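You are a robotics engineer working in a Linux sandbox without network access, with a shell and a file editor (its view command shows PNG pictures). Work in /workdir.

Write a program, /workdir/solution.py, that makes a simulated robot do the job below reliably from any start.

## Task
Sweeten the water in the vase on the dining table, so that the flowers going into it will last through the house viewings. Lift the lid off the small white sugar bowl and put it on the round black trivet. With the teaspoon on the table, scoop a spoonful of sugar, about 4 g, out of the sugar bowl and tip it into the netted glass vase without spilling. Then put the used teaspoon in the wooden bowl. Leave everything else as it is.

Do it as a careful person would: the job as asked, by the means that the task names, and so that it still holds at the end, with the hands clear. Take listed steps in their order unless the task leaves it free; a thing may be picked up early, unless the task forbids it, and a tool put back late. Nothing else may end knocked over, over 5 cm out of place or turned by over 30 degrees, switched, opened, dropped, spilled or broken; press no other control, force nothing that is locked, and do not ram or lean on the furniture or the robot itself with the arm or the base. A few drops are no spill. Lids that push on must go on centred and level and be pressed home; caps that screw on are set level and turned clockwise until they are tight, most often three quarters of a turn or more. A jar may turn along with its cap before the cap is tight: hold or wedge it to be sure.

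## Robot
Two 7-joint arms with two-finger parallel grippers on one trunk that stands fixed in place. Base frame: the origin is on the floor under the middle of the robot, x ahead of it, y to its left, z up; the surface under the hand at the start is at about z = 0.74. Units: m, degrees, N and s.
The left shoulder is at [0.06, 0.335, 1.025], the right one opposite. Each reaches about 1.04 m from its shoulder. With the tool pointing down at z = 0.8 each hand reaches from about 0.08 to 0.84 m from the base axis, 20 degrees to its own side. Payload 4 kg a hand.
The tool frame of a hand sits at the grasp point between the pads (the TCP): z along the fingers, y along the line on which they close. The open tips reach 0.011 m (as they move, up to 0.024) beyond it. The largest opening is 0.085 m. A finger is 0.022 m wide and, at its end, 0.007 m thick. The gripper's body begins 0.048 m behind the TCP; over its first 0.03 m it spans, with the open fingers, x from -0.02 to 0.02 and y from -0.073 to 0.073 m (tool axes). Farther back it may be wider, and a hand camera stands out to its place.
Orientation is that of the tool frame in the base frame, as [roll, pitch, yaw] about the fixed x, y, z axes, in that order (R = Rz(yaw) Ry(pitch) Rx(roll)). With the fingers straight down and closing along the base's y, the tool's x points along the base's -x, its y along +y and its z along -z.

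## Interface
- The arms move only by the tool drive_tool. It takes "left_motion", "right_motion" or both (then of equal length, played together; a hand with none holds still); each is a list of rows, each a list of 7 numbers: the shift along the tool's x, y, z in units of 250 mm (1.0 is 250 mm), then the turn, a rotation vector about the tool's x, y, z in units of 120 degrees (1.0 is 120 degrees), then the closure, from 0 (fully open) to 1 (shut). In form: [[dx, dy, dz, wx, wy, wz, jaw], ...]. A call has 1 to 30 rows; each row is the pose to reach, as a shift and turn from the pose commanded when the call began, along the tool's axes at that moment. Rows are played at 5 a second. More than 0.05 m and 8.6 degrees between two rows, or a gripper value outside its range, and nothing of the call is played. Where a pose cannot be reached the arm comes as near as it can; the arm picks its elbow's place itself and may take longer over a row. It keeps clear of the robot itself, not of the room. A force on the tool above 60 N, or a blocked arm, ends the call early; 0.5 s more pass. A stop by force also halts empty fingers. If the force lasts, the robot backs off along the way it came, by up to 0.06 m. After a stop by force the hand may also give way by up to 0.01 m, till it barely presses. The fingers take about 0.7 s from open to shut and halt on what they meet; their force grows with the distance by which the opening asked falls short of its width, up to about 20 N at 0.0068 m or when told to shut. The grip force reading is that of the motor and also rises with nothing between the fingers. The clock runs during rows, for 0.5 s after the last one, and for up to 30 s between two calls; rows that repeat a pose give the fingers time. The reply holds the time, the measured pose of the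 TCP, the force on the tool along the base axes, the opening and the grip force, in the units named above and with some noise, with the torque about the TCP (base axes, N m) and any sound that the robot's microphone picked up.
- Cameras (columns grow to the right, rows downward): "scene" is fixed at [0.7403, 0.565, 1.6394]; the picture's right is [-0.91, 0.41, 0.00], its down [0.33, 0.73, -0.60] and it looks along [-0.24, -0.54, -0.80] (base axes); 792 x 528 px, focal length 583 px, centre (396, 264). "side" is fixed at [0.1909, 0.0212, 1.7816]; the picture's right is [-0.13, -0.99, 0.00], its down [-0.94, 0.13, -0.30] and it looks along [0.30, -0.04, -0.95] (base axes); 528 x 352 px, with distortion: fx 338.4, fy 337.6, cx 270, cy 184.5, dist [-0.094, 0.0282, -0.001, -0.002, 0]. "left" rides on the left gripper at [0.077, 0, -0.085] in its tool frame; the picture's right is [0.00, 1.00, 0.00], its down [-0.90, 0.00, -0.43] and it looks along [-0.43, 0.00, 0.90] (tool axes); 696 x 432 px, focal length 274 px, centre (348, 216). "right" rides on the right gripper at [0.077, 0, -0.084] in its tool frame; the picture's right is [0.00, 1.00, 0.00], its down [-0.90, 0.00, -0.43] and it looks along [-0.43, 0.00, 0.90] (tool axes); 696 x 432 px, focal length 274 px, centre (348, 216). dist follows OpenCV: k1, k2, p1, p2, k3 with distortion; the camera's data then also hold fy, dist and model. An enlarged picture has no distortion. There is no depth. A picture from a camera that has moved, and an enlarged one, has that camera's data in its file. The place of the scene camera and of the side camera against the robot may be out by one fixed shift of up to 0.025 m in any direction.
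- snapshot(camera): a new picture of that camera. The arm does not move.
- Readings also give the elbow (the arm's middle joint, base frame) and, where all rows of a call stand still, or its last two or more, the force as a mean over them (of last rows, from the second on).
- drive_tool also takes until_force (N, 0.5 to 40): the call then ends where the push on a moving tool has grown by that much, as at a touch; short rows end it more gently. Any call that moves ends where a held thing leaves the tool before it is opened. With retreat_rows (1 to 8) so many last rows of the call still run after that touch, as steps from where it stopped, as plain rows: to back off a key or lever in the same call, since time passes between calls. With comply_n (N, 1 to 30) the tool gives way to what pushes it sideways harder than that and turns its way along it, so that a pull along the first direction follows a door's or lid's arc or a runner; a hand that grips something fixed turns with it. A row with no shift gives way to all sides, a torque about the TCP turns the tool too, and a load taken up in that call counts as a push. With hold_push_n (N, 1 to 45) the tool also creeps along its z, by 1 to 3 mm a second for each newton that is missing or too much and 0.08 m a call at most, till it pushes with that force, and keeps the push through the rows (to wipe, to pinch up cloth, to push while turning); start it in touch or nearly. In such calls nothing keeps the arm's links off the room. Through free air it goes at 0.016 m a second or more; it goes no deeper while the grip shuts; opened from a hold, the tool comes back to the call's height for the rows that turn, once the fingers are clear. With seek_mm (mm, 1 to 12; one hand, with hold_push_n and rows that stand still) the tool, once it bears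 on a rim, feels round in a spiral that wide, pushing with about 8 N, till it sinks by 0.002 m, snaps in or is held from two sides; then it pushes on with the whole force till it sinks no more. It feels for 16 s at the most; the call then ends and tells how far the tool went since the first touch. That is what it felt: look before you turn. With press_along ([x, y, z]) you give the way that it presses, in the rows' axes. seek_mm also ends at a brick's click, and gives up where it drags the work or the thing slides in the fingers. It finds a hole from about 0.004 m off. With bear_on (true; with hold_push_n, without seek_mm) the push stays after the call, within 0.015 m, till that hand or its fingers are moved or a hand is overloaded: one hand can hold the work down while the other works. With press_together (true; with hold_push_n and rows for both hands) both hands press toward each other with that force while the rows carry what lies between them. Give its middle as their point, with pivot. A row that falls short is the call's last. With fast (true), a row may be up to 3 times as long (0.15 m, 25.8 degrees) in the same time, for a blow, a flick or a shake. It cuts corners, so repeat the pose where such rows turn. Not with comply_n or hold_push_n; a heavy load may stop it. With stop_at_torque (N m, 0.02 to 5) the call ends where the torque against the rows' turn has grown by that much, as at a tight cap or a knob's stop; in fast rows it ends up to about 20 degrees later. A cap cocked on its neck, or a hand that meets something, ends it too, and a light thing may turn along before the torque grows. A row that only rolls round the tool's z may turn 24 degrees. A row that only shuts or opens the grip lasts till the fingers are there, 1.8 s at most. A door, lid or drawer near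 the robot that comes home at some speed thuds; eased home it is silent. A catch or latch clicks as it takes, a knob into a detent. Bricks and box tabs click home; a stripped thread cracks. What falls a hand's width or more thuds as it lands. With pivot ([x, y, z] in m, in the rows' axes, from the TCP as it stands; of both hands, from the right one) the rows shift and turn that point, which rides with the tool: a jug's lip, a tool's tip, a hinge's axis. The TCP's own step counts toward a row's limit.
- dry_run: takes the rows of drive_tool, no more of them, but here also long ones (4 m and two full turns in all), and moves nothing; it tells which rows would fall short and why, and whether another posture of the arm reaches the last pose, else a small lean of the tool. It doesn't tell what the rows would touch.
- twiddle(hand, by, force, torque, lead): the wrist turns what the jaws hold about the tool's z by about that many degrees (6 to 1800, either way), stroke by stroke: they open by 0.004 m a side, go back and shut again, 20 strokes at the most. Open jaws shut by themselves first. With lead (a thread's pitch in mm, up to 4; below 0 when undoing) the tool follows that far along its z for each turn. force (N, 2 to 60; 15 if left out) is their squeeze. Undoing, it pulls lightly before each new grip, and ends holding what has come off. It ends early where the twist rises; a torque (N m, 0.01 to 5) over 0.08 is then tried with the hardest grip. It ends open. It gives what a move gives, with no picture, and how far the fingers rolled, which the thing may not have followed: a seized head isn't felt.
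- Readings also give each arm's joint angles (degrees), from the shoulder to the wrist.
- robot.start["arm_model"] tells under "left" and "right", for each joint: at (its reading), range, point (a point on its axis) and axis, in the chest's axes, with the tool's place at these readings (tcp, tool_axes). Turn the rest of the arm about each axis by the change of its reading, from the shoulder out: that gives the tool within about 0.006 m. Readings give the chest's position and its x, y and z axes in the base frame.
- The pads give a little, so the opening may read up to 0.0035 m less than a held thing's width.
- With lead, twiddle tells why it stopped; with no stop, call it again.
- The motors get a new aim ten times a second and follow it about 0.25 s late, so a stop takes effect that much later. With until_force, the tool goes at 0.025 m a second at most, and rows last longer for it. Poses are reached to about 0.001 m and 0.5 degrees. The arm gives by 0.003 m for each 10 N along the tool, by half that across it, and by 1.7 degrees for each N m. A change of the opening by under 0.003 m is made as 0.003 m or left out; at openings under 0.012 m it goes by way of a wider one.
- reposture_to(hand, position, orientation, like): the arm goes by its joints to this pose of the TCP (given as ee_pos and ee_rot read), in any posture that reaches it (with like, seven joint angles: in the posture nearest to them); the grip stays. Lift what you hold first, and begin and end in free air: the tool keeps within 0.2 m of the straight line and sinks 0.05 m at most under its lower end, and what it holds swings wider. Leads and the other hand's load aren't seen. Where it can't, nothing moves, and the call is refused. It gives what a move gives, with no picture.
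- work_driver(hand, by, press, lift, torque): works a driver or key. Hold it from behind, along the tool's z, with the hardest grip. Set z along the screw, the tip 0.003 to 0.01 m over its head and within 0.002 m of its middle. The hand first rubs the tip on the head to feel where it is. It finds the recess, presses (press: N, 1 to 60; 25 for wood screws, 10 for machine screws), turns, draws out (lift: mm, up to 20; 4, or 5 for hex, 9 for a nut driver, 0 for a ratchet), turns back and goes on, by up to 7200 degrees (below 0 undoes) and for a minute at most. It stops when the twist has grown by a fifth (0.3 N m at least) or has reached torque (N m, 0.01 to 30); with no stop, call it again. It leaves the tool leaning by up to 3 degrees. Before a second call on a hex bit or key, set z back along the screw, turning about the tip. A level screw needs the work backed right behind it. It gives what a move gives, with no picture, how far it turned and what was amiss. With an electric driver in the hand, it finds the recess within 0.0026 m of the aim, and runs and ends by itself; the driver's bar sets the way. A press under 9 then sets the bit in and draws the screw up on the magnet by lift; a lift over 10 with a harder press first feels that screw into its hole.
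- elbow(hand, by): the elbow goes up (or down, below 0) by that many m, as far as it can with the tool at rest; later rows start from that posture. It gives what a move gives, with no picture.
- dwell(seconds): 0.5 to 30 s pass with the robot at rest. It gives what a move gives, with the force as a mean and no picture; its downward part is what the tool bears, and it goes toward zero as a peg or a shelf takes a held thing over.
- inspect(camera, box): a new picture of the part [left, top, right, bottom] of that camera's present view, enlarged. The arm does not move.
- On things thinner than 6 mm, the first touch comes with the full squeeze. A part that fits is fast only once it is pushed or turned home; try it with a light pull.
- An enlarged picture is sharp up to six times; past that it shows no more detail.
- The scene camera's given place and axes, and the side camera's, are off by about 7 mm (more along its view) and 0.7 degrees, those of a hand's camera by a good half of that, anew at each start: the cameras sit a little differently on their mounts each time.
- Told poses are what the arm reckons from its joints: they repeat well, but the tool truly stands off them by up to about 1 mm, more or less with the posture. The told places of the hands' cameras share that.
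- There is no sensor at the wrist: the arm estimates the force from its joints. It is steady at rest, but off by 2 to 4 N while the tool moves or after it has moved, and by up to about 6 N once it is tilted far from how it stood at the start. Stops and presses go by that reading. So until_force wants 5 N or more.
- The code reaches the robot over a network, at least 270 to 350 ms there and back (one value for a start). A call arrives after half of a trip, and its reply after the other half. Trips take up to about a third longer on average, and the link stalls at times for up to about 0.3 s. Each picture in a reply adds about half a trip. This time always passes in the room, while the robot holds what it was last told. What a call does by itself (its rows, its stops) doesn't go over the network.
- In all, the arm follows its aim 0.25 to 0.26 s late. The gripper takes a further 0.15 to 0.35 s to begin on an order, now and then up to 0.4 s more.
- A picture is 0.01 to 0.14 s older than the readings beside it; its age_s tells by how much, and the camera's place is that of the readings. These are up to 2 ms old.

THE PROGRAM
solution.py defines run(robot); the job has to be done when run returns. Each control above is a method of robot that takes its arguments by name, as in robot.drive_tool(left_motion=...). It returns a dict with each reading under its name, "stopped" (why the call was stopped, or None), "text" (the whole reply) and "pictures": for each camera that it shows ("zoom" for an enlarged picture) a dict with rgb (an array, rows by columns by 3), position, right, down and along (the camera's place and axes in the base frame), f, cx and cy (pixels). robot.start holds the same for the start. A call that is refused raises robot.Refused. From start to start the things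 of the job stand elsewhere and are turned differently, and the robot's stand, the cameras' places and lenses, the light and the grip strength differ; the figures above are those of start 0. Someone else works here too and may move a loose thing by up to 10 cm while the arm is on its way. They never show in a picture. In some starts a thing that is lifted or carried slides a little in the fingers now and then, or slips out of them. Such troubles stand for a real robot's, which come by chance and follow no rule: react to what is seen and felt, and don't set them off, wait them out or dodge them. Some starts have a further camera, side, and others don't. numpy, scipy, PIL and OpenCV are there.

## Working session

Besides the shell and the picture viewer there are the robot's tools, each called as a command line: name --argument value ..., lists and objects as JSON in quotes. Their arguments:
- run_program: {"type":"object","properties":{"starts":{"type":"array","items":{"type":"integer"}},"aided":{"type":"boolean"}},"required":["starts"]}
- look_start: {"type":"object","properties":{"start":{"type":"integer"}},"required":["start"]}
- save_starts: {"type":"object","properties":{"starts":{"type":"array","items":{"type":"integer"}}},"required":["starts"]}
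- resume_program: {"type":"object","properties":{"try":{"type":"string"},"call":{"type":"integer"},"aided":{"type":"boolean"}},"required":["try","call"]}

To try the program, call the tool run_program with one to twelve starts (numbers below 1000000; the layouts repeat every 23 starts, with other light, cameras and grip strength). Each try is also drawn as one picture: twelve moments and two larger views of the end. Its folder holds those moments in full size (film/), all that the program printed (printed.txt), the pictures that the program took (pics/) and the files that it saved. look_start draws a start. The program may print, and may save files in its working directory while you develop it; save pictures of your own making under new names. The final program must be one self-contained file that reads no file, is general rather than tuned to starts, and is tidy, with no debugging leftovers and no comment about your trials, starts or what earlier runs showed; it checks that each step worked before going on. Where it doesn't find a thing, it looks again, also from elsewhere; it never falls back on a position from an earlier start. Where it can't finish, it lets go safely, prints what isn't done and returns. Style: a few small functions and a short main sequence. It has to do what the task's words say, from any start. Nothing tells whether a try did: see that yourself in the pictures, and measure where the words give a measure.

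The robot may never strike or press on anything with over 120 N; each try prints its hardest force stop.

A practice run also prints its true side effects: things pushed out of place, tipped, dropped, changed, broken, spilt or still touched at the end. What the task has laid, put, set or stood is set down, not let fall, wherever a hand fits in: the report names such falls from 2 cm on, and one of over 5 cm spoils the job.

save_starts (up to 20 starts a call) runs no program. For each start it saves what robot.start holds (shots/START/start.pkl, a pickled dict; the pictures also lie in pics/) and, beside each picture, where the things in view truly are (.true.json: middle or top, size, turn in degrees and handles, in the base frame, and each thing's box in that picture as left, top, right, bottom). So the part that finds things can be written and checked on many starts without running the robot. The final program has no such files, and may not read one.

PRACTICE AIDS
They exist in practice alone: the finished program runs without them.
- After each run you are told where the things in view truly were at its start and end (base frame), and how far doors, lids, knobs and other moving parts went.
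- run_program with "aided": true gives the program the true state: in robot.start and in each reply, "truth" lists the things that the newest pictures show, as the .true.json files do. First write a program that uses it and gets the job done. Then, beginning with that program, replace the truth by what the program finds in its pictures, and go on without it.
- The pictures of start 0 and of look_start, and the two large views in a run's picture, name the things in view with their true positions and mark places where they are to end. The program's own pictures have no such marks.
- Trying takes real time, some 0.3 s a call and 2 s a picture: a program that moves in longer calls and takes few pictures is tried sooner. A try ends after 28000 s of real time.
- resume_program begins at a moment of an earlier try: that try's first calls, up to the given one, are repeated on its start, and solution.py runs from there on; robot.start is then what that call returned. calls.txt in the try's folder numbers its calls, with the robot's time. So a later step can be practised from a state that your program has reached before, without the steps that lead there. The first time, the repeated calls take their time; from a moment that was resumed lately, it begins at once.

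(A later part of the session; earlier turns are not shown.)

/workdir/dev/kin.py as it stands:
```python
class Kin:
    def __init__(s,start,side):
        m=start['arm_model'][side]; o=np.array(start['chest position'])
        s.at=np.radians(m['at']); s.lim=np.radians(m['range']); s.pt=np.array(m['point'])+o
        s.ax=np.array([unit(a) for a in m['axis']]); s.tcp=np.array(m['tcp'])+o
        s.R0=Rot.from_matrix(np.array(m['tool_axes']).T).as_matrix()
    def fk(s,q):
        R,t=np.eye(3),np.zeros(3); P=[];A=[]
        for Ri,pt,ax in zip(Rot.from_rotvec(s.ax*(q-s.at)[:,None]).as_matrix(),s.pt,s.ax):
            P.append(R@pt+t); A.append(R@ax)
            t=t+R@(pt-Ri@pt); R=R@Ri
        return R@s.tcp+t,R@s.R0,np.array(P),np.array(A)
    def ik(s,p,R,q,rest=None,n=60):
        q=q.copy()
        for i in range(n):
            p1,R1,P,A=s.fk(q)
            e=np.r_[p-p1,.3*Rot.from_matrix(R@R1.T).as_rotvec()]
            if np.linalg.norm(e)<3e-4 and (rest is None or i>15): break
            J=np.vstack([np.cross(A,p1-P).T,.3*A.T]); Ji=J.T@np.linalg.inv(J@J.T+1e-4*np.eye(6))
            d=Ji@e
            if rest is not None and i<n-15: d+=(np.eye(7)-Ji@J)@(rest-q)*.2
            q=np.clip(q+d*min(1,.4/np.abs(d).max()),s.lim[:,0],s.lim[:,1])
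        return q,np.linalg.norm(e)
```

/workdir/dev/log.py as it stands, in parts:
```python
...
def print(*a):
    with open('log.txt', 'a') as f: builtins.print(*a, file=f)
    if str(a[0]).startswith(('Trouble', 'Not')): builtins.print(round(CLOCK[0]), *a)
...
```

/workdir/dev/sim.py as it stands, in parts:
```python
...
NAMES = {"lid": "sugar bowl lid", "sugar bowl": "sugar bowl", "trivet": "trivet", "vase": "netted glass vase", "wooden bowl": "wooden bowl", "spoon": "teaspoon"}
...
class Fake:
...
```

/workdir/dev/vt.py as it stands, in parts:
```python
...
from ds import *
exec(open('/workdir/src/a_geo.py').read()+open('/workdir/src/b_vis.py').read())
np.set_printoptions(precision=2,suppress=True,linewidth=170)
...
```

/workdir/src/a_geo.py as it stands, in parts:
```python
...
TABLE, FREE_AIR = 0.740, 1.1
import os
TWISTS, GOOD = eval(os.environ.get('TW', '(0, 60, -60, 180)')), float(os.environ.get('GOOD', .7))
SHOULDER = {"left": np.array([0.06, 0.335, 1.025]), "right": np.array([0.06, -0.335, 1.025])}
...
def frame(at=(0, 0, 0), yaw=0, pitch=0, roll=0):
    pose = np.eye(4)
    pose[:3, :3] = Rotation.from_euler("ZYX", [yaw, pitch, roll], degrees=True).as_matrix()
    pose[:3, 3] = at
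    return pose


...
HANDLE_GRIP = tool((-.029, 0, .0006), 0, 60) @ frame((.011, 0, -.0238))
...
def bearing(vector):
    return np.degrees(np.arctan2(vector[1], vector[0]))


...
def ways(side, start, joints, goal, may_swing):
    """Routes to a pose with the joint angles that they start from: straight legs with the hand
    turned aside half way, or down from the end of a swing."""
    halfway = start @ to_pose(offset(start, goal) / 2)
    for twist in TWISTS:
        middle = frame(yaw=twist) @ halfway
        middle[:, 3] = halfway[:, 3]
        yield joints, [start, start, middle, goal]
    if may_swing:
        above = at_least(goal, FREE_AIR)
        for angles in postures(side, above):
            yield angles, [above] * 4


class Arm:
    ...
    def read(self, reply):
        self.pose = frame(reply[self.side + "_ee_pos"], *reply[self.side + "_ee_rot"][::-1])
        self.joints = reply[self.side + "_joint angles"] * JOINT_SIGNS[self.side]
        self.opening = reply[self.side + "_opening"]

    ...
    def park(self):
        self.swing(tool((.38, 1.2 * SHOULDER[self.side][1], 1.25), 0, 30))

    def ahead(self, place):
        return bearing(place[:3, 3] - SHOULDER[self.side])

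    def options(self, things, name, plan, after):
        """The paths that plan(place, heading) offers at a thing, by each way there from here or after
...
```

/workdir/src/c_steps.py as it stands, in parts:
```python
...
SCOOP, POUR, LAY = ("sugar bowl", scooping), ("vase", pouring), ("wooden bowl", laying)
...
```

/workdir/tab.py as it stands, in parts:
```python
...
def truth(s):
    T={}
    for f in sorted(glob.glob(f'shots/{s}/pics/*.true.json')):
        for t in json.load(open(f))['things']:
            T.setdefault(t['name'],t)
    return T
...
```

```bash
cd /workdir; python3 dev/sim.py -v 13 | grep -v -E "release|park|move_lid"| cut -c1-150; python3 dev/sim.py -v 5 | grep -v -E "release|park|move_lid" | cut -c1-150;
```

```text
13/0 {'cpu': 14.0, 'ease': (0.11, 'spoon'), 'm': (7, 4, 'travel<approach<scoop'), 'e': (1.04, 'scoop<sweeten'), 'err': 0} [] 0 
5/0 {'cpu': 10.7, 'ease': (0.3, 'spoon'), 'm': (12, 7, 'fingers<close_on<take_spoon'), 'e': (1.15, 'scoop<sweeten'), 'err': 0} [] 0 
   ease lid 1.00 at [ 0.68 -0.1 ] hd -35 ahead -35 swing False z [1.25 1.25 1.07 0.93 0.89] hds [0, -18, -35] cpu 0.3
   ease trivet 1.00 at [0.67 0.17] hd -15 ahead -15 swing False z [0.87 0.9  0.9  0.9  0.85] hds [-35, -25, -15] cpu 0.1
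   ease spoon 0.30 at [ 0.46 -0.47] hd 60 ahead -18 swing True z [1.1  1.1  1.1  1.1  0.81] hds [60, 60, 60] cpu 1.6
r [ -59   27    0   90   50   99 -129] [ -59   27    0   91   50   98 -129] swing<travel<approach<take_spoon<sweeten
r [ -60   57    0  101   52   72 -160] [ -59   57    0  102   53   72 -160] travel<approach<take_spoon<sweeten
r [ -62   58   -1   98   50   75 -160] [ -62   58    0   99   50   74 -160] take_spoon<sweeten
r [ -62   62   -1   97   51   73 -162] [ -62   62    0   98   51   72 -162] take_spoon<sweeten
r [ -62   64   -1   96   51   72 -163] [ -62   64    0   97   51   71 -163] take_spoon<sweeten
r [ -62   62   -1   97   51   73 -162] [ -62   62    0   98   51   72 -162] take_spoon<sweeten
r [ -60   61    1  100   53   70 -162] [ -59   61    0  100 -126  -70   17] take_spoon<sweeten
r [ -60   63    1   99   53   69 -163] [ -59   63    0  100 -126  -69   16] take_spoon<sweeten
r [ -60   59    0  100   52   71 -161] [ -59   59    0  101   53   71 -162] take_spoon<sweeten
   ease sugar bowl 0.45 at [ 0.68 -0.1 ] hd 71 ahead 21 swing False z [0.79 0.94 0.94 0.94 0.91] hds [60, 66, 71] cpu 0.7
r [  1  43   1  81  42  51 -94] [  3  43   0  81  43  51 -94] travel<approach<scoop<sweeten
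r [ 12  43  -9  74  29  58 -79] [  8  43   0  73  21  56 -74] scoop<sweeten
r [ -28   62   28   91   58   41 -135] [ -11   57    0   92 -100  -60   36] scoop<sweeten
r [ -32   61   32   92   59   45 -136] [-13  56   0  93 -99 -66  35] scoop<sweeten
r [ -32   61   32   92   59   45 -136] [-13  56   0  93 -99 -66  35] scoop<sweeten
   ease vase 0.88 at [ 0.92 -0.11] hd 44 ahead 14 swing False z [0.86 1.   1.   1.   0.99] hds [71, 58, 44] cpu 0.5
r [ -20   53   28   74   68   30 -110] [ -6  50   0  75 -91 -44  65] travel<approach<pour<sweeten
r [  -7   51   30   91   12  -33 -143] [  12   47    0   91   -4  -31 -109] pour<sweeten
r [ -23   55   34   74   62   27 -107] [ -6  50   0  75 -91 -44  65] pour<sweeten
   ease wooden bowl 0.97 at [ 0.44 -0.21] hd 98 ahead 18 swing False z [0.99 1.01 1.01 1.01 0.95] hds [45, 76, 98] cpu 0.1
r [ -21   22   21  104   16   60 -108] [  -5   21    0  104   24   62 -116] travel<approach<put_away
r [ -20   34   20  112   16   41 -113] [  -5   32    0  112   31   45 -127] put_away
r [ -21   23   21  104   16   60 -108] [  -5   21    0  105   24   62 -116] put_away
```

```bash
cd /workdir && cat > /tmp/t4.py <<'E'
import sys; sys.argv=['x']; __name__='x'
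exec(open('/workdir/dev/sim.py').read())
for n in (13,5):
    T=truth(n); W={k:frame([*T[v]['centre'][:2],TABLE],T[v]['yaw']*(k=='spoon')) for k,v in NAMES.items() if k!='lid'}
    print({k:v[:2,3] for k,v in W.items()},T['teaspoon']['yaw'])
    r=Fake(n,False)
    for sd in SHOULDER:
        a=Arm(r,sd); a.park(); a.grip=HANDLE_GRIP
        for st in (('spoon',from_above),SCOOP,POUR,LAY):
            O=a.options(W,*st,None); D={}
            for o in O: h=round((bearing(o.path[0][:3,0])-a.ahead(W[st[0]])+180)%360-180); D[h]=max(D.get(h,-9),o.ease)
            print(sd,st[0].ljust(12),' '.join(f'{max(D[h],-.9):4.1f}' for h in sorted(D)))
E
python3 /tmp/t4.py
```

```text
{'sugar bowl': array([ 0.63, -0.25]), 'trivet': array([0.62, 0.02]), 'vase': array([ 1.03, -0.29]), 'wooden bowl': array([ 0.34, -0.28]), 'spoon': array([ 0.41, -0.52])} 16.0
left spoon        -0.9 -0.9 -0.9 -0.9 -0.9 -0.9 -0.4 -0.9 -0.9 -0.9 -0.9 -0.9 -0.8 -0.9 -0.9 -0.9 -0.9 -0.9 -0.9 -0.9 -0.9
left sugar bowl   -0.9 -0.9 -0.9 -0.9 -0.9 -0.9 -0.9 -0.9 -0.9 -0.9 -0.9 -0.9 -0.9 -0.9 -0.9 -0.9 -0.9 -0.9 -0.9 -0.9 -0.9
left vase         -0.9 -0.9 -0.9 -0.9 -0.9 -0.9 -0.9 -0.9 -0.9 -0.9 -0.9 -0.9 -0.9 -0.9 -0.9 -0.9 -0.9 -0.9 -0.9 -0.9 -0.9
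left wooden bowl  -0.9 -0.9  0.5  0.9  1.0  1.0  1.0  1.0  1.0  1.0  1.0  1.0  1.0  1.0  1.0  0.2 -0.4 -0.8 -0.9 -0.9 -0.9
right spoon         0.2  0.3  0.1 -0.9 -0.9 -0.9 -0.9 -0.9 -0.9 -0.9 -0.9 -0.9 -0.9 -0.4 -0.0  0.3  0.6  0.7  0.5  0.2  0.1
right sugar bowl   -0.9  0.2  0.7  0.8  0.8  0.5  0.1 -0.2 -0.9 -0.9 -0.9 -0.9 -0.9  0.3  0.1  0.6  0.9  0.9  0.6  0.2 -0.9
right vase         -0.9 -0.9 -0.9 -0.9 -0.9 -0.9 -0.9  0.6  1.0  1.0  0.9  1.0  1.0  0.8 -0.2 -0.9 -0.9 -0.9 -0.9 -0.9 -0.9
right wooden bowl   0.7  0.6  0.4  0.2  0.1 -0.1 -0.3 -0.5 -0.9 -0.9 -0.9 -0.9 -0.8 -0.4 -0.2 -0.1  0.1  0.2  0.4  0.5  0.6
{'sugar bowl': array([ 0.68, -0.1 ]), 'trivet': array([0.67, 0.17]), 'vase': array([ 0.92, -0.11]), 'wooden bowl': array([ 0.44, -0.21]), 'spoon': array([ 0.46, -0.47])} 60.0
left spoon        -0.9 -0.9 -0.9 -0.9 -0.9 -0.9 -0.9 -0.9 -0.9 -0.9 -0.9  0.0  0.5 -0.5 -0.9 -0.9 -0.9 -0.9 -0.9 -0.9 -0.9
left sugar bowl   -0.9 -0.9 -0.9 -0.9 -0.9 -0.9 -0.7 -0.9 -0.9 -0.9 -0.6 -0.4 -0.3 -0.9 -0.9 -0.9 -0.9 -0.9 -0.9 -0.9 -0.9
left vase         -0.9 -0.9 -0.9 -0.9 -0.9 -0.9 -0.9  1.0  1.0  0.9  0.9  1.0  1.0  0.7 -0.1 -0.9 -0.9 -0.9 -0.9 -0.9 -0.9
left wooden bowl  -0.9 -0.0  0.7  1.0  1.0  1.0  1.0  1.0  1.0  1.0  1.0  1.0  1.0  1.0  1.0  1.0  1.0  1.0  0.6 -0.2 -0.9
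right spoon        -0.4 -0.9 -0.9 -0.9 -0.9 -0.9 -0.7 -0.3 -0.8 -0.9 -0.9 -0.9 -0.8 -0.3  0.0  0.4  0.7  0.7  0.5  0.2  0.3
right sugar bowl   -0.9 -0.9  0.3  0.6  0.8  0.8  0.4  0.1 -0.8 -0.9 -0.9 -0.9 -0.9 -0.9  0.2  0.9  0.8  0.6  0.2 -0.9 -0.9
right vase         -0.9 -0.9 -0.9 -0.9 -0.9 -0.9 -0.9 -0.9  0.6  0.8  1.0  0.9  0.6  0.3 -0.1  0.4 -0.9 -0.9 -0.9 -0.9 -0.9
right wooden bowl   0.7  0.8  0.9  0.8  0.6  0.5  0.3  0.2  0.1  0.1  0.0  0.1  0.2  0.3  0.4  0.5  0.7  0.8  1.0  1.0  1.0
```

```bash
cd /workdir && python3 - <<'E'
def rep(a,b):
    global s
    assert a in s,a
    s=s.replace(a,b)
p='/workdir/src/a_geo.py'; s=open(p).read()
rep("""    for twist in TWISTS:
        middle = frame(yaw=twist) @ halfway
        middle[:, 3] = halfway[:, 3]
""","""    outward = (halfway[:3, 3] - SHOULDER[side]) * (1, 1, 0)
    for bulge, twist in TWISTS:
        middle = frame(yaw=twist) @ halfway
        middle[:3, 3] = halfway[:3, 3] + bulge * outward / norm(outward)
""")
rep("'(0, 60, -60, 180)'","'((0,0),(.1,0),(0,60),(0,-60),(0,180),(.1,60),(.1,-60))'")
open(p,'w').write(s)
E
python3 dev/sim.py -a 5 13 10 6 | cut -c1-200;  TW='((0,0),(.1,0),(.1,60),(.1,-60),(0,180))' python3 dev/sim.py -a 5 13 10 6 | cut -c1-200
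```

```text
5/0 {'cpu': 10.7, 'ease': (0.33, 'spoon'), 'm': (12, 5, 'scoop<sweeten'), 'e': (1.16, 'scoop<sweeten'), 'err': 0} [] 0 
13/0 {'cpu': 20.0, 'ease': (0.11, 'spoon'), 'm': (7, 4, 'travel<approach<scoop'), 'e': (1.04, 'scoop<sweeten'), 'err': 0} [] 0 
10/0 {'cpu': 6.1, 'ease': (0.51, 'spoon'), 'm': (19, 4, 'take_spoon<sweeten'), 'e': (1.15, 'pour<sweeten'), 'err': 0} [] 0 
6/0 {'err': 0, 'cpu': 16.0, 'ease': (0.58, 'spoon'), 'm': (21, 4, 'scoop<sweeten'), 'e': (1.12, 'travel<approach<pour')} [] 0 
n 4 troubled 0 margin pct [ 7.   8.5 15.5] elbow [1.04 1.06 1.14] ease [0.11 0.18 0.42] parks 5.25
5/0 {'cpu': 10.0, 'ease': (0.33, 'spoon'), 'm': (12, 5, 'scoop<sweeten'), 'e': (1.16, 'scoop<sweeten'), 'err': 0} [] 0 
13/0 {'cpu': 18.0, 'ease': (0.11, 'spoon'), 'm': (7, 4, 'travel<approach<scoop'), 'e': (1.04, 'scoop<sweeten'), 'err': 0} [] 0 
10/0 {'cpu': 8.7, 'ease': (0.57, 'sugar bowl'), 'm': (26, 7, 'pour<sweeten'), 'e': (1.16, 'scoop<sweeten'), 'err': 0} [] 0 
6/0 {'err': 0, 'cpu': 12.2, 'ease': (0.58, 'spoon'), 'm': (21, 4, 'scoop<sweeten'), 'e': (1.17, 'scoop<sweeten')} [] 0 
n 4 troubled 0 margin pct [ 7.   8.5 16.5] elbow [1.04 1.08 1.16] ease [0.11 0.18 0.45] parks 5.25
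```

```bash
cd /workdir && cat mk.sh && wc -l src/*.py dev/*.py && cat src/a_geo.py
```

```text
#!/bin/bash
cd /workdir
case "$1" in
stub) cat src/a_geo.py dev/stub.py src/c_steps.py > solution.py;;
log) cat src/a_geo.py src/b_vis.py src/c_steps.py dev/log.py > solution.py;;
*) cat src/a_geo.py src/b_vis.py src/c_steps.py > solution.py;;
esac
python3 -m py_compile solution.py && wc -l solution.py
   259 src/a_geo.py
   237 src/b_vis.py
   238 src/c_steps.py
   176 dev/a_geo_old.py
    16 dev/an.py
   157 dev/b_vis_old.py
    54 dev/base.py
   207 dev/c_steps_old.py
     8 dev/ds.py
    13 dev/inject.py
    23 dev/kin.py
    72 dev/log.py
    12 dev/mont.py
    22 dev/p1.py
    19 dev/p10.py
    21 dev/p11.py
    19 dev/p12.py
    11 dev/p13.py
    14 dev/p14.py
    33 dev/p2.py
    23 dev/p3.py
    13 dev/p4.py
    18 dev/p5.py
    23 dev/p6.py
    17 dev/p7.py
    15 dev/p8.py
    17 dev/p9.py
    64 dev/sc.py
    97 dev/sim.py
    14 dev/st.py
    46 dev/stub.py
     7 dev/t_dry.py
    31 dev/t_flip.py
    37 dev/vt.py
     4 dev/zs.py
  2037 total
"""Put the sugar bowl's lid on the trivet, tip a spoonful of sugar into the vase,
and lay the teaspoon in the wooden bowl. Units are metres and degrees; poses are 4x4 matrices."""
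from collections import namedtuple
from itertools import permutations

import cv2
import numpy as np
from numpy.linalg import inv, norm
from scipy.ndimage import map_coordinates
from scipy.optimize import differential_evolution, least_squares
from scipy.spatial.transform import Rotation

TABLE, FREE_AIR = 0.740, 1.1
import os
TWISTS, GOOD = eval(os.environ.get('TW', '((0,0),(.1,0),(0,60),(0,-60),(0,180),(.1,60),(.1,-60))')), float(os.environ.get('GOOD', .7))
SHOULDER = {"left": np.array([0.06, 0.335, 1.025]), "right": np.array([0.06, -0.335, 1.025])}
UPPER_ARM, FOREARM, WRIST_TO_TCP = 0.4208, 0.3143, 0.3095
# Each joint's distance from the one before, the axis that it turns about (1 is y, 2 is z), and its usable range.
LENGTHS, AXES = (0, 0, 0, UPPER_ARM, 0, FOREARM, WRIST_TO_TCP), (2, 1, 2, 1, 2, 1, 2)
LOWEST, HIGHEST = np.array([(-175, -100, -175, 5, -175, -117, -175), (175, 100, 175, 145, 175, 117, 175)])
JOINT_SIGNS = {"left": np.array([-1, 1, 1, 1, 1, 1, 1]), "right": np.array([1, 1, -1, 1, -1, 1, -1])}
# Balls that cover the hand and its camera: x, y, z in the tool frame, radius.
HAND = [(0, 0, .01, .015), (0, 0, -.03, .035), (0, 0, -.08, .055), (0, 0, -.15, .045),
        (0, 0, -.23, .05), (0, 0, -.31, .055), (.08, 0, -.1, .04)]
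# The robot's own pole and arm bases as upright cylinders: x, y, top, radius.
TRUNK = [(0, 0, 2, .1), (.06, .335, 1.1, .1), (.06, -.335, 1.1, .1)]
# Radius and height of the round things. A thing's place is the middle of its foot.
SIZE = {"lid": (.039, .036), "sugar bowl": (.045, .065), "trivet": (.09, .018),
        "vase": (.066, .198), "wooden bowl": (.087, .113)}

# A way to do a step: the hand's route, from these joint angles to those at the end, and the gripped thing's path.
Option = namedtuple("Option", "ease path route joints end")


class Trouble(Exception):
    """A step went otherwise than planned."""


def frame(at=(0, 0, 0), yaw=0, pitch=0, roll=0):
    pose = np.eye(4)
    pose[:3, :3] = Rotation.from_euler("ZYX", [yaw, pitch, roll], degrees=True).as_matrix()
    pose[:3, 3] = at
    return pose


def tool(at, heading, lean):
    """The hand leaning from straight down toward a heading, its camera ahead and on top."""
    return frame(at, heading, -lean, 180)


def raised(pose, by):
    pose = pose.copy()
    pose[2, 3] += by
    return pose


# The spoon's frame lies under its middle on the table, x toward its tip.
TIP, HOLLOW = frame((.07, 0, .009)), frame((.047, 0, .009))
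# The tool's pose in the frames of the lid and of the spoon. The shut pads' lower corner bears the handle.
KNOB_GRIP = tool((0, 0, .032), 0, 30) @ frame((0, 0, -.017))
UPRIGHT_GRIP = tool((0, 0, .026), 0, 0)
HANDLE_GRIP = tool((-.029, 0, .0006), 0, 60) @ frame((.011, 0, -.0238))


def at_least(pose, height):
    return raised(pose, max(0, height - pose[2, 3]))


def bearing(vector):
    return np.degrees(np.arctan2(vector[1], vector[0]))


def apart(one, other):
    return norm(one[:2, 3] - other[:2, 3])


def to_pose(six):
    """A shift and rotation vector, or rows of them, as poses."""
    pose = np.zeros(six.shape[:-1] + (4, 4))
    pose[..., :3, :3] = Rotation.from_rotvec(six[..., 3:], degrees=True).as_matrix()
    pose[..., :3, 3], pose[..., 3, 3] = six[..., :3], 1
    return pose


def offset(start, end):
    """Shift and rotation vector from one pose to another, in the first one's axes."""
    change = inv(start) @ end
    return np.hstack([change[..., :3, 3], Rotation.from_matrix(change[..., :3, :3]).as_rotvec(degrees=True)])


def steps(start, end, step, turn):
    """How many steps of this length and angle lie between two poses."""
    leg = offset(start, end)
    return max(norm(leg[..., :3], axis=-1).max() / step, norm(leg[..., 3:], axis=-1).max() / turn)


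def between(poses, step=.04, turn=8):
    """Straight legs through the poses, cut into short steps."""
    path = []
    for start, end in zip(poses, poses[1:]):
        leg, count = offset(start, end), int(steps(start, end, step, turn)) + 1
        path += [start @ to_pose(leg * (k + 1) / count) for k in range(count)]


def posts(things):
    return [(*place[:2, 3], place[2, 3] + SIZE[name][1], SIZE[name][0]) for name, place in things.items() if name in SIZE]


def gaps(poses, grip, cylinders):
    """The gaps beside and above upright cylinders, of the hand and its load: (cylinder, ball, step, route)."""
    balls = np.array([*HAND, (*(inv(grip) @ HOLLOW)[:3, 3], .025)])
    x, y, z, _ = np.moveaxis(poses @ np.c_[balls[:, :3], np.ones(len(balls))].T, (2, 3), (0, 1))
    pairs = [(np.hypot(x - cx, y - cy) - radius, z - top) for cx, cy, top, radius in cylinders]
    return np.swapaxes(pairs, 0, 1) - balls[:, 3, None, None]


def postures(side, pose):
    """The two sets of joint angles that reach a pose with the elbow up, the less twisted wrist first."""
    wrist = pose[:3, 3] - WRIST_TO_TCP * pose[:3, 2] - SHOULDER[side]
    cosine = (wrist @ wrist - UPPER_ARM ** 2 - FOREARM ** 2) / (2 * UPPER_ARM * FOREARM)
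    elbow = np.arccos(np.clip(cosine, -1, 1))
    tilt = np.arccos(wrist[2] / norm(wrist)) - np.arctan2(FOREARM * np.sin(elbow), UPPER_ARM + FOREARM * np.cos(elbow))
    hand = inv(frame(yaw=bearing(wrist), pitch=np.degrees(tilt + elbow))) @ pose @ frame(yaw=180)
    angles = Rotation.from_matrix(hand[:3, :3]).as_euler("ZYZ", degrees=True)
    mirrored = (angles * (1, -1, 1) + (360, 180, 360)) % 360 - 180
    return [np.r_[bearing(wrist), np.degrees(tilt), 0, np.degrees(elbow), rest]
            for rest in sorted((angles, mirrored), key=lambda a: abs(a[0]) + abs(a[2]) / 2)]


def rehearse(side, joints, goals):
    """The joint angles with which the arm would follow each of many routes, turning its joints as little as it can."""
    for goal in goals @ frame(yaw=180):
        links = [frame(SHOULDER[side])]
        for length, axis, angles in zip(LENGTHS, AXES, joints.T):
            links.append(links[-1] @ to_pose(np.outer(angles, np.eye(6)[3 + axis]) + length * np.eye(6)[2]))
        seen = inv(links[-1]) @ links[1:]
        axes = seen[range(7), :, :3, AXES]
        effect = np.dstack([np.cross(seen[..., :3, 3], axes), .3 * axes]).swapaxes(0, 1)
        error = offset(links[-1], goal) * np.repeat([np.degrees(1), .3], 3)
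        joints = joints + (effect @ np.linalg.solve(effect.swapaxes(1, 2) @ effect + 1e-4 * np.eye(6), error[..., None]))[..., 0]
        yield joints


def joint_room(side, joints, goals):
    """For each route, how far the joints keep from their limits, less what a slight tilt of the tool
    would change, and their angles at the end."""
    one, other = (np.array([*rehearse(side, joints, goals @ frame(pitch=tilt, roll=tilt))]) for tilt in (1.5, -1.5))
    middle = (one + other) / 2
    return (np.minimum(middle - LOWEST, HIGHEST - middle) - abs(one - other)).min((0, 2)), middle[-1]


def ways(side, start, joints, goal, may_swing):
    """Routes to a pose with the joint angles that they start from: straight legs with the hand
    turned aside half way, or down from the end of a swing."""
    halfway = start @ to_pose(offset(start, goal) / 2)
    outward = (halfway[:3, 3] - SHOULDER[side]) * (1, 1, 0)
    for bulge, twist in TWISTS:
        middle = frame(yaw=twist) @ halfway
        middle[:3, 3] = halfway[:3, 3] + bulge * outward / norm(outward)
        yield joints, [start, start, middle, goal]
    if may_swing:
        above = at_least(goal, FREE_AIR)
        for angles in postures(side, above):
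            yield angles, [above] * 4


class Arm:
    def __init__(self, robot, side):
        self.robot, self.side, self.jaw = robot, side, 0.0
        self.held = None  # name of what the fingers hold
        self.grip = np.eye(4)  # the tool's pose in the frame of what it holds, or is about to
        self.origin = None  # the tool's pose where it took hold
        self.correction = np.eye(4)  # how the hand's camera sits off its told mount
        self.read(robot.start)
        self.aim = self.ahead(frame((.6, self.pose[1, 3], 0)))  # bearing of this arm's part of the table

    def read(self, reply):
        self.pose = frame(reply[self.side + "_ee_pos"], *reply[self.side + "_ee_rot"][::-1])
        self.joints = reply[self.side + "_joint angles"] * JOINT_SIGNS[self.side]
        self.opening = reply[self.side + "_opening"]

    def move(self, *poses, step=.04, turn=8, jaw=None, slack=1, **touch):
        """Go through the poses. With until_force the move ends at a touch; any other stop is trouble."""
        self.jaw = self.jaw if jaw is None else jaw
        path = between([self.pose, *poses], step, turn)
        for part in np.split(path, range(30, len(path), 30)):
            rows = [[*row, self.jaw] for row in (offset(self.pose, part) / np.repeat([.25, 120], 3)).tolist()]
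            reply = self.robot.drive_tool(**{self.side + "_motion": rows}, **touch)
            self.read(reply)
            if self.held and (self.opening < .0015 or "left the tool" in (reply["stopped"] or "")):
                name, self.held = self.held, None
                raise Trouble(f"the {name} slipped out")
            if reply["stopped"] and touch:
                return
            if reply["stopped"] or steps(self.pose, part[-1], .012, 4) > slack:
                raise Trouble(reply["stopped"] or "the arm fell short of its aim")

    def carry(self, *poses, **how):
        """Move the gripped thing through these poses."""
        self.move(*poses @ self.grip, **how)

    def fingers(self, jaw):
        self.move(self.pose, jaw=jaw)

    def swing(self, pose, joints=None):
        """Rise into free air and go to a pose there by the joints."""
        if self.pose[2, 3] < FREE_AIR - .01:
            self.move(at_least(self.pose, FREE_AIR), slack=10)
        like = JOINT_SIGNS[self.side] * (postures(self.side, pose)[0] if joints is None else joints)
        turn = Rotation.from_matrix(pose[:3, :3]).as_euler("xyz", degrees=True)
        self.read(self.robot.reposture_to(hand=self.side, position=pose[:3, 3].tolist(), orientation=turn.tolist(), like=like.tolist()))

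    def park(self):
        self.swing(tool((.38, 1.2 * SHOULDER[self.side][1], 1.25), 0, 30))

    def ahead(self, place):
        return bearing(place[:3, 3] - SHOULDER[self.side])

    def options(self, things, name, plan, after):
        """The paths that plan(place, heading) offers at a thing, by each way there from here or after
        another option. An ease of 1 keeps amply clear of joint limits and obstacles; 0 leaves no margin."""
        place = things[name]
        start = (after.path[-1] @ self.grip, after.end) if after else (self.pose, self.joints)
        paths, joints, routes = zip(*[(path, joints, [*route, *path @ self.grip])
                                      for aside in sorted(range(-100, 101, 10), key=abs) for path in plan(place, self.ahead(place) + aside)
                                      for joints, route in ways(self.side, *start, path[0] @ self.grip, not (after or self.held))])
        routes = np.swapaxes(routes, 0, 1)
        # The way across is raised till it clears whatever it passes over.
        across = between(routes[1:4])
        beside, above = gaps(across, self.grip, posts({other: at for other, at in things.items() if other != self.held}))
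        height = np.where(beside < .04, across[..., 2, 3] - above + .03, 0).max((0, 1, 2), initial=TABLE + .12)
        routes[1:4, :, 2, 3] = np.maximum(routes[1:4, :, 2, 3], height)
        room, ends = joint_room(self.side, np.array(joints), between(routes, .03, 5))
        others = posts({other: at for other, at in things.items() if apart(at, place) > .03})
        clear = [gaps(between(part), self.grip, cylinders).max(0).min((0, 1, 2)) for part, cylinders in ((routes, TRUNK), (routes[3:], others))]
        ease = 1 - norm(np.maximum(1 - np.array([room / 30, np.min(clear, 0) / .03]), 0), axis=0)
        return [*map(Option, ease, paths, routes[:5].swapaxes(0, 1), joints, ends)]

    def easiest(self, things, stage, *later, after=None):
        """The option for a stage, a thing's name and a plan, that is easiest together with the later stages."""
        options, tried = sorted(self.options(things, *stage, after), key=lambda option: -option.ease.round(1)), []
        for option in options:
            if len(tried) == 4 or any(other.ease > min(option.ease - .1, GOOD) for other in tried):
                break
            if all(abs(option.end - other.end).max() > 30 for other in tried):
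                onward = self.easiest(things, *later, after=option).ease if later else 1
                tried.append(option._replace(ease=min(option.ease, onward)))
        return max(tried, key=lambda option: option.ease)

    def travel(self, things, *stages, **how):
        """Go to the start of the easiest path for the first stage, and return that path."""
        option = self.easiest(things, *stages)
        if option.ease < -1:
            raise Trouble("out of reach: " + ", ".join(name for name, _ in stages))
        if option.joints is not self.joints:
            self.swing(option.route[0], option.joints)
        self.move(*option.route[1:], **how)
        return option.path
```

```bash
cd /workdir && cat src/b_vis.py
```

```text
def blur(image, sigma):
    return cv2.GaussianBlur(image, (0, 0), sigma)


def sample(layer, pixels):
    return map_coordinates(layer, [pixels[..., 1], pixels[..., 0]], order=1)


def placed(pose, points):
    return points @ pose[:3, :3].T + pose[:3, 3]


def edges(image, sigma):
    """Two complex layers: the direction of any edge, as twice its normal's angle, and the way
    in which the wood's orange gives way to grey. Their size tends to 1 where the edge is clear."""
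    smooth = blur(image, sigma)
    layers = np.dstack([smooth, smooth[..., 2] / (smooth[..., 0] + smooth[..., 2] + .1)])
    slope = (cv2.Sobel(layers, -1, 1, 0) + 1j * cv2.Sobel(layers, -1, 0, 1)) * sigma
    colour, grey = slope[..., :3], slope[..., 3]
    return (colour ** 2).sum(-1) / ((abs(colour) ** 2).sum(-1) + .06), grey / np.hypot(abs(grey), .15)


def outline(*lines):
    """Lines as short strokes, (stroke, end, 5). A line runs anticlockwise from above; its points
    are x, y, z and the weights of the two kinds of edge."""
    return np.concatenate([np.stack([line[:-1], line[1:]], 1) for line in lines])


def rings(*sizes):
    angle = np.linspace(0, 2 * np.pi, 61)
    return outline(*[np.c_[radius * np.cos(angle), radius * np.sin(angle), np.tile(rest, (61, 1))] for radius, *rest in sizes])


def spoon_outline():
    """Both sides of the spoon from the handle's end to the tip, from its half width and height in mm."""
    shape = np.array([
        (-69.3, 0, 2), (-68.5, 2.7, 2), (-65, 4.1, 2.2), (-55, 4.2, 2.5), (-44, 4.2, 3.2), (-32, 3.8, 5), (-19, 3.3, 7.5),
        (-6, 2.5, 10.3), (7, 1.9, 12.9), (21, 2.1, 13.8), (24.8, 4.1, 12.4), (27.8, 7.9, 11.1), (34, 12.5, 10.1),
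        (42.3, 14.5, 9.4), (52.8, 13.7, 9.4), (61, 10.7, 9.6), (66.8, 7.1, 10.1), (69.8, 3.5, 10.4), (69.3, 0, 10.4)]) / 1000
    steps = np.linspace(0, len(shape) - 1, 55)
    side = np.c_[np.transpose([np.interp(steps, range(len(shape)), values) for values in shape.T]), np.ones((55, 2))]
    return outline(side[::-1], side * (1, -1, 1, 1, 1))


# The lid has no edge where the open sugar bowl has its inner one.
OUTLINE = {"lid": rings((.04, .008, 2, 2), (.0335, .006, -1, 1)), "sugar bowl": rings((.0405, .063, 1, 1), (.0335, .064, 1, -.5)),
           "trivet": rings((.09, .016, 1, 0), (.081, .018, 1, 0)), "vase": rings((.0405, .195, 1, 0), (.0345, .197, 1, 0)),
           "wooden bowl": rings((.087, .112, 1, 0), (.082, .113, 1, 0)), "spoon": spoon_outline()}
OUTLINE["upturned spoon"] = OUTLINE["spoon"].copy()
OUTLINE["upturned spoon"][..., 2] = .0155 - OUTLINE["spoon"][..., 2] - .07 * OUTLINE["spoon"][..., 0]
# The fit that a thing has to reach among all that is on the table, and near its known place.
LEAST_FIT = {"lid": (1.1, 1), "sugar bowl": (.65, .55), "trivet": (.45, .22), "vase": (.55, .38), "wooden bowl": (.48, .3), "spoon": (1, .5)}


class View:
    """One picture with its camera's pose."""

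    def __init__(self, picture, correction):
        self.image = picture["rgb"].astype(np.float32) / 255
        self.focal, self.centre = picture["f"], np.array([picture["cx"], picture["cy"]]) - .5
        self.told = np.eye(4)
        self.told[:3] = np.transpose([picture[key] for key in ("right", "down", "along", "position")])
        self.pose = self.told @ correction

    def pixels(self, points):
        local = (points - self.pose[:3, 3]) @ self.pose[:3, :3]
        return self.centre + self.focal * local[..., :2] / np.maximum(local[..., 2:], 1e-3)

    def on_table(self, pixels):
        rays = np.c_[(pixels - self.centre) / self.focal, np.ones(len(pixels))] @ self.pose[:3, :3].T
        return self.pose[:3, 3] + rays * (TABLE + .0015 - self.pose[2, 3]) / rays[:, 2:]

    def patch(self, points):
        return cv2.remap(blur(self.image, .7), self.pixels(points).astype(np.float32), None, cv2.INTER_LINEAR)

    def shows(self, pixels):
        """Which pixels lie in the picture and clear of the open fingers."""
        across, down = np.moveaxis((pixels - self.centre) / self.focal, -1, 0)
        clear = (down < .1 + np.maximum(abs(across) - .6, 0) * .55) | (abs(across) < .3) & (down < .62)
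        return clear & (pixels > 3).all(-1) & (pixels < np.array(self.image.shape[1::-1]) - 4).all(-1)


def calibrate(views):
    """How the camera sits off its told mount: the correction that makes the views agree on the table top."""
    grid = np.mgrid[0:696:4, 0:432:4].reshape(2, -1).T.astype(float)
    pairs = [(one, other, grid[one.shows(grid) & other.shows(other.pixels(one.on_table(grid)))])
             for one, other in permutations(views, 2)]

    def mismatch(error):
        for view in views:
            view.pose = view.told @ to_pose(error * scale)
        return np.concatenate([sample(detail[one], pixels) - sample(detail[other], other.pixels(one.on_table(pixels)))
                               for one, other, pixels in pairs] + [error * .02])

    error, scale, detail = np.zeros(6), np.repeat([.001, .1], 3), {}
    for sigma in (5, 2.5, 1.2):
        for view in views:
            red = view.image[..., 0].astype(float)
            band = blur(red, sigma) - blur(red, 3 * sigma)
            detail[view] = band / np.sqrt(blur(band ** 2, 4 * sigma) + 4e-5)
        error = least_squares(mismatch, error, loss="cauchy", f_scale=.5, max_nfev=15).x
    mismatch(error)
    return to_pose(error * scale)


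def search(views, name, near, reach, cell=.002):
    """How well a thing's outline fits the views at best, within reach of a pose and at its height, and where."""
    strokes, count = OUTLINE[name], int(2 * reach / cell)
    side = np.arange(-50, count + 50) * cell - reach
    plane = np.dstack([*np.meshgrid(side, side), np.full((len(side),) * 2, strokes[..., 2].mean())]) + near[:3, 3]
    shown = np.array([view.shows(view.pixels(plane)) for view in views])
    fields = sum(np.array(edges(view.patch(plane), 1)) * mask for view, mask in zip(views, shown))
    direction, grey = (fields / np.maximum(shown.sum(0), 1) ** .75).astype(np.complex64)

    def fit(part, yaw):
        flat = (part[..., 0] + 1j * part[..., 1]) * np.exp(1j * np.radians(yaw)) / cell
        inward = 1j * np.exp(1j * np.angle(flat[:, 1] - flat[:, 0]))
        weights = (part[:, 0, 3:] / np.c_[inward ** 2, inward]).astype(np.complex64)
        total = 0
        for middle, (for_direction, for_grey) in zip(flat.mean(1) + 50.5 + 50.5j, weights):
            window = np.s_[int(middle.imag):int(middle.imag) + count, int(middle.real):int(middle.real) + count]
            total += direction[window] * for_direction + grey[window] * for_grey
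        return total.real / len(part)

    # Each quarter of the spoon has to fit, so that no mere edge or bar passes for it.
    yaws, parts = (range(0, 360, 6), np.split(strokes, 4)) if name == "spoon" else ([0], [strokes])
    found = []
    for yaw in yaws:
        weakest = np.min([fit(part, yaw) for part in parts], 0)
        row, column = np.unravel_index(weakest.argmax(), weakest.shape)
        found.append((weakest.max(), frame(near[:3, 3] + (side[column + 50], side[row + 50], 0), yaw)))
    return max(found, key=lambda one: one[0])


def match(view, fields, strokes, poses):
    """How well an outline lies on a view's edges, for each of some poses."""
    ends = view.pixels(np.einsum("pij,sej->psei", poses[:, :3, :3], strokes[..., :3]) + poses[:, None, None, :3, 3])
    inward = -1j * np.exp(1j * np.angle((ends[:, :, 1] - ends[:, :, 0]) @ (1, 1j)))
    direction, grey = (sample(field, ends.mean(2)) for field in fields)
    return (strokes[:, 0, 3] * direction / inward ** 2 + strokes[:, 0, 4] * grey / inward).real.mean(1)


def refine(views, name, pose, slack, pivot=np.eye(4)):
    """Shift and turn a pose at a pivot on it, by the slack (mm and degrees) at most, till the outline fits best."""
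    def moved(shares):
        return pose @ pivot @ inv(to_pose(shares.T * slack * np.repeat([.001, 1], 3))) @ inv(pivot)

    def misfit(shares):
        fits = [match(view, field, OUTLINE[name], moved(shares)) for view, field in zip(views, fields)]
        return .02 * (shares ** 2).sum(0) - np.mean(fits, 0)

    tries = np.random.default_rng(0).uniform(-1, 1, (150, 6))
    for sigma in (3, 1.2):
        fields = [edges(view.image, sigma * max(1, view.focal / 600)) for view in views]
        best = differential_evolution(misfit, [(-1, 1)] * 6, strategy="rand1bin", maxiter=30, tol=0, mutation=.5, recombination=.9,
                                      seed=0, polish=False, init=tries, updating="deferred", vectorized=True)
        tries = best.population
    return -best.fun, moved(best.x)


def look(arm):
    return View(arm.robot.snapshot(camera=arm.side)["pictures"][arm.side], arm.correction)


def look_around(arm, aside):
    """Three views from high over the arm's part of the table."""
    base = frame(SHOULDER[arm.side], np.clip(arm.aim + aside, -35, 35))
    views = []
    for x, y, z, heading, lean in (.48, -.13, .11, 75, 27), (.61, 0, .16, 0, 48), (.48, .13, .11, -75, 27):
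        pose = base @ tool((x, y, z), heading, lean)
        if not views:
            arm.swing(pose)
        arm.move(pose, jaw=0)
        views.append(look(arm))
    arm.park()
    return views


def note(things, name, place):
    things[name] = place
    if name == "lid" and place[2, 3] > TABLE + .05:
        things["sugar bowl"] = frame((*place[:2, 3], TABLE))


def survey(arms, things):
    """Find all things from above, and look from elsewhere for those that don't show."""
    views, missing = [], ["lid", "trivet", "vase", "wooden bowl", "spoon"]
    for aside in (0, 20, -20):
        for arm in arms:
            views += look_around(arm, aside)
            if not things and not aside:
                arm.correction = calibrate(views[-3:])
        for name in missing.copy():
            # The lid may lie on the sugar bowl, the trivet or the table.
            heights = (.058, .018, 0) if name == "lid" and "sugar bowl" in things else (.058,) if name == "lid" else (0,)
            fit, place = max((search(views, name, frame((.65, 0, TABLE + up)), .8) for up in heights), key=lambda one: one[0])
            if fit > LEAST_FIT[name][0]:
                note(things, name, place)
                missing.remove(name)
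        if not missing:
            return
    raise Trouble("nowhere to be seen: " + ", ".join(missing))


def locate(arm, name, things):
    """True up a thing's place from where the hand is."""
    view = look(arm)
    fit, place = search([view], name, things[name], .13)
    if fit < LEAST_FIT[name][1]:
        raise Trouble(f"the {name} is not in sight")
    note(things, name, refine([view], name, place, (4, 4, 0, 0, 0, 5 if name == "spoon" else 0))[1])


def lies_upturned(arm, spoon):
    view = look(arm)
    upright, upturned = (refine([view], name, spoon, (14, 4, 0, 0, 0, 5))[0] for name in ("spoon", "upturned spoon"))
    return upturned > upright + .1


def examine_spoon(arm):
    """See how the spoon has slid in the fingers, and return the share of its bowl that looks grainy."""
    view, spoon = look(arm), arm.pose @ inv(HANDLE_GRIP)
    middle = view.pixels(placed(spoon, np.array([.03, 0, .003])))
    box = np.r_[middle - (96, 60), middle + (96, 60)].astype(int).tolist()
    close = View(arm.robot.inspect(camera=arm.side, box=box)["pictures"]["zoom"], arm.correction)
    fit, spoon = refine([view, close], "spoon", spoon, (24, 2, 1, 2, 25, .7), pivot=frame((-.025, 0, .005), 0, -11))
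    if fit < .4:
        raise Trouble("the spoon sits askew in the fingers")
    arm.grip = inv(spoon) @ arm.pose
    x, y = np.mgrid[-1:1:140j, -1:1:100j]
    grey = close.patch(placed(spoon @ HOLLOW, np.dstack([.022 * x, .014 * y, 0 * x]))).mean(2)
    slope = np.tensordot((1, 1j), np.gradient(blur(grey, .7)), 1)
    streaks = np.hypot(blur((slope ** 2).real, 5), blur((slope ** 2).imag, 5))
    grain = np.sqrt(abs(blur(abs(slope) ** 2, 5) - streaks) / 2) / blur(grey, 5)
    return (grain[x ** 2 + y ** 2 < .8] > .035).mean()
```

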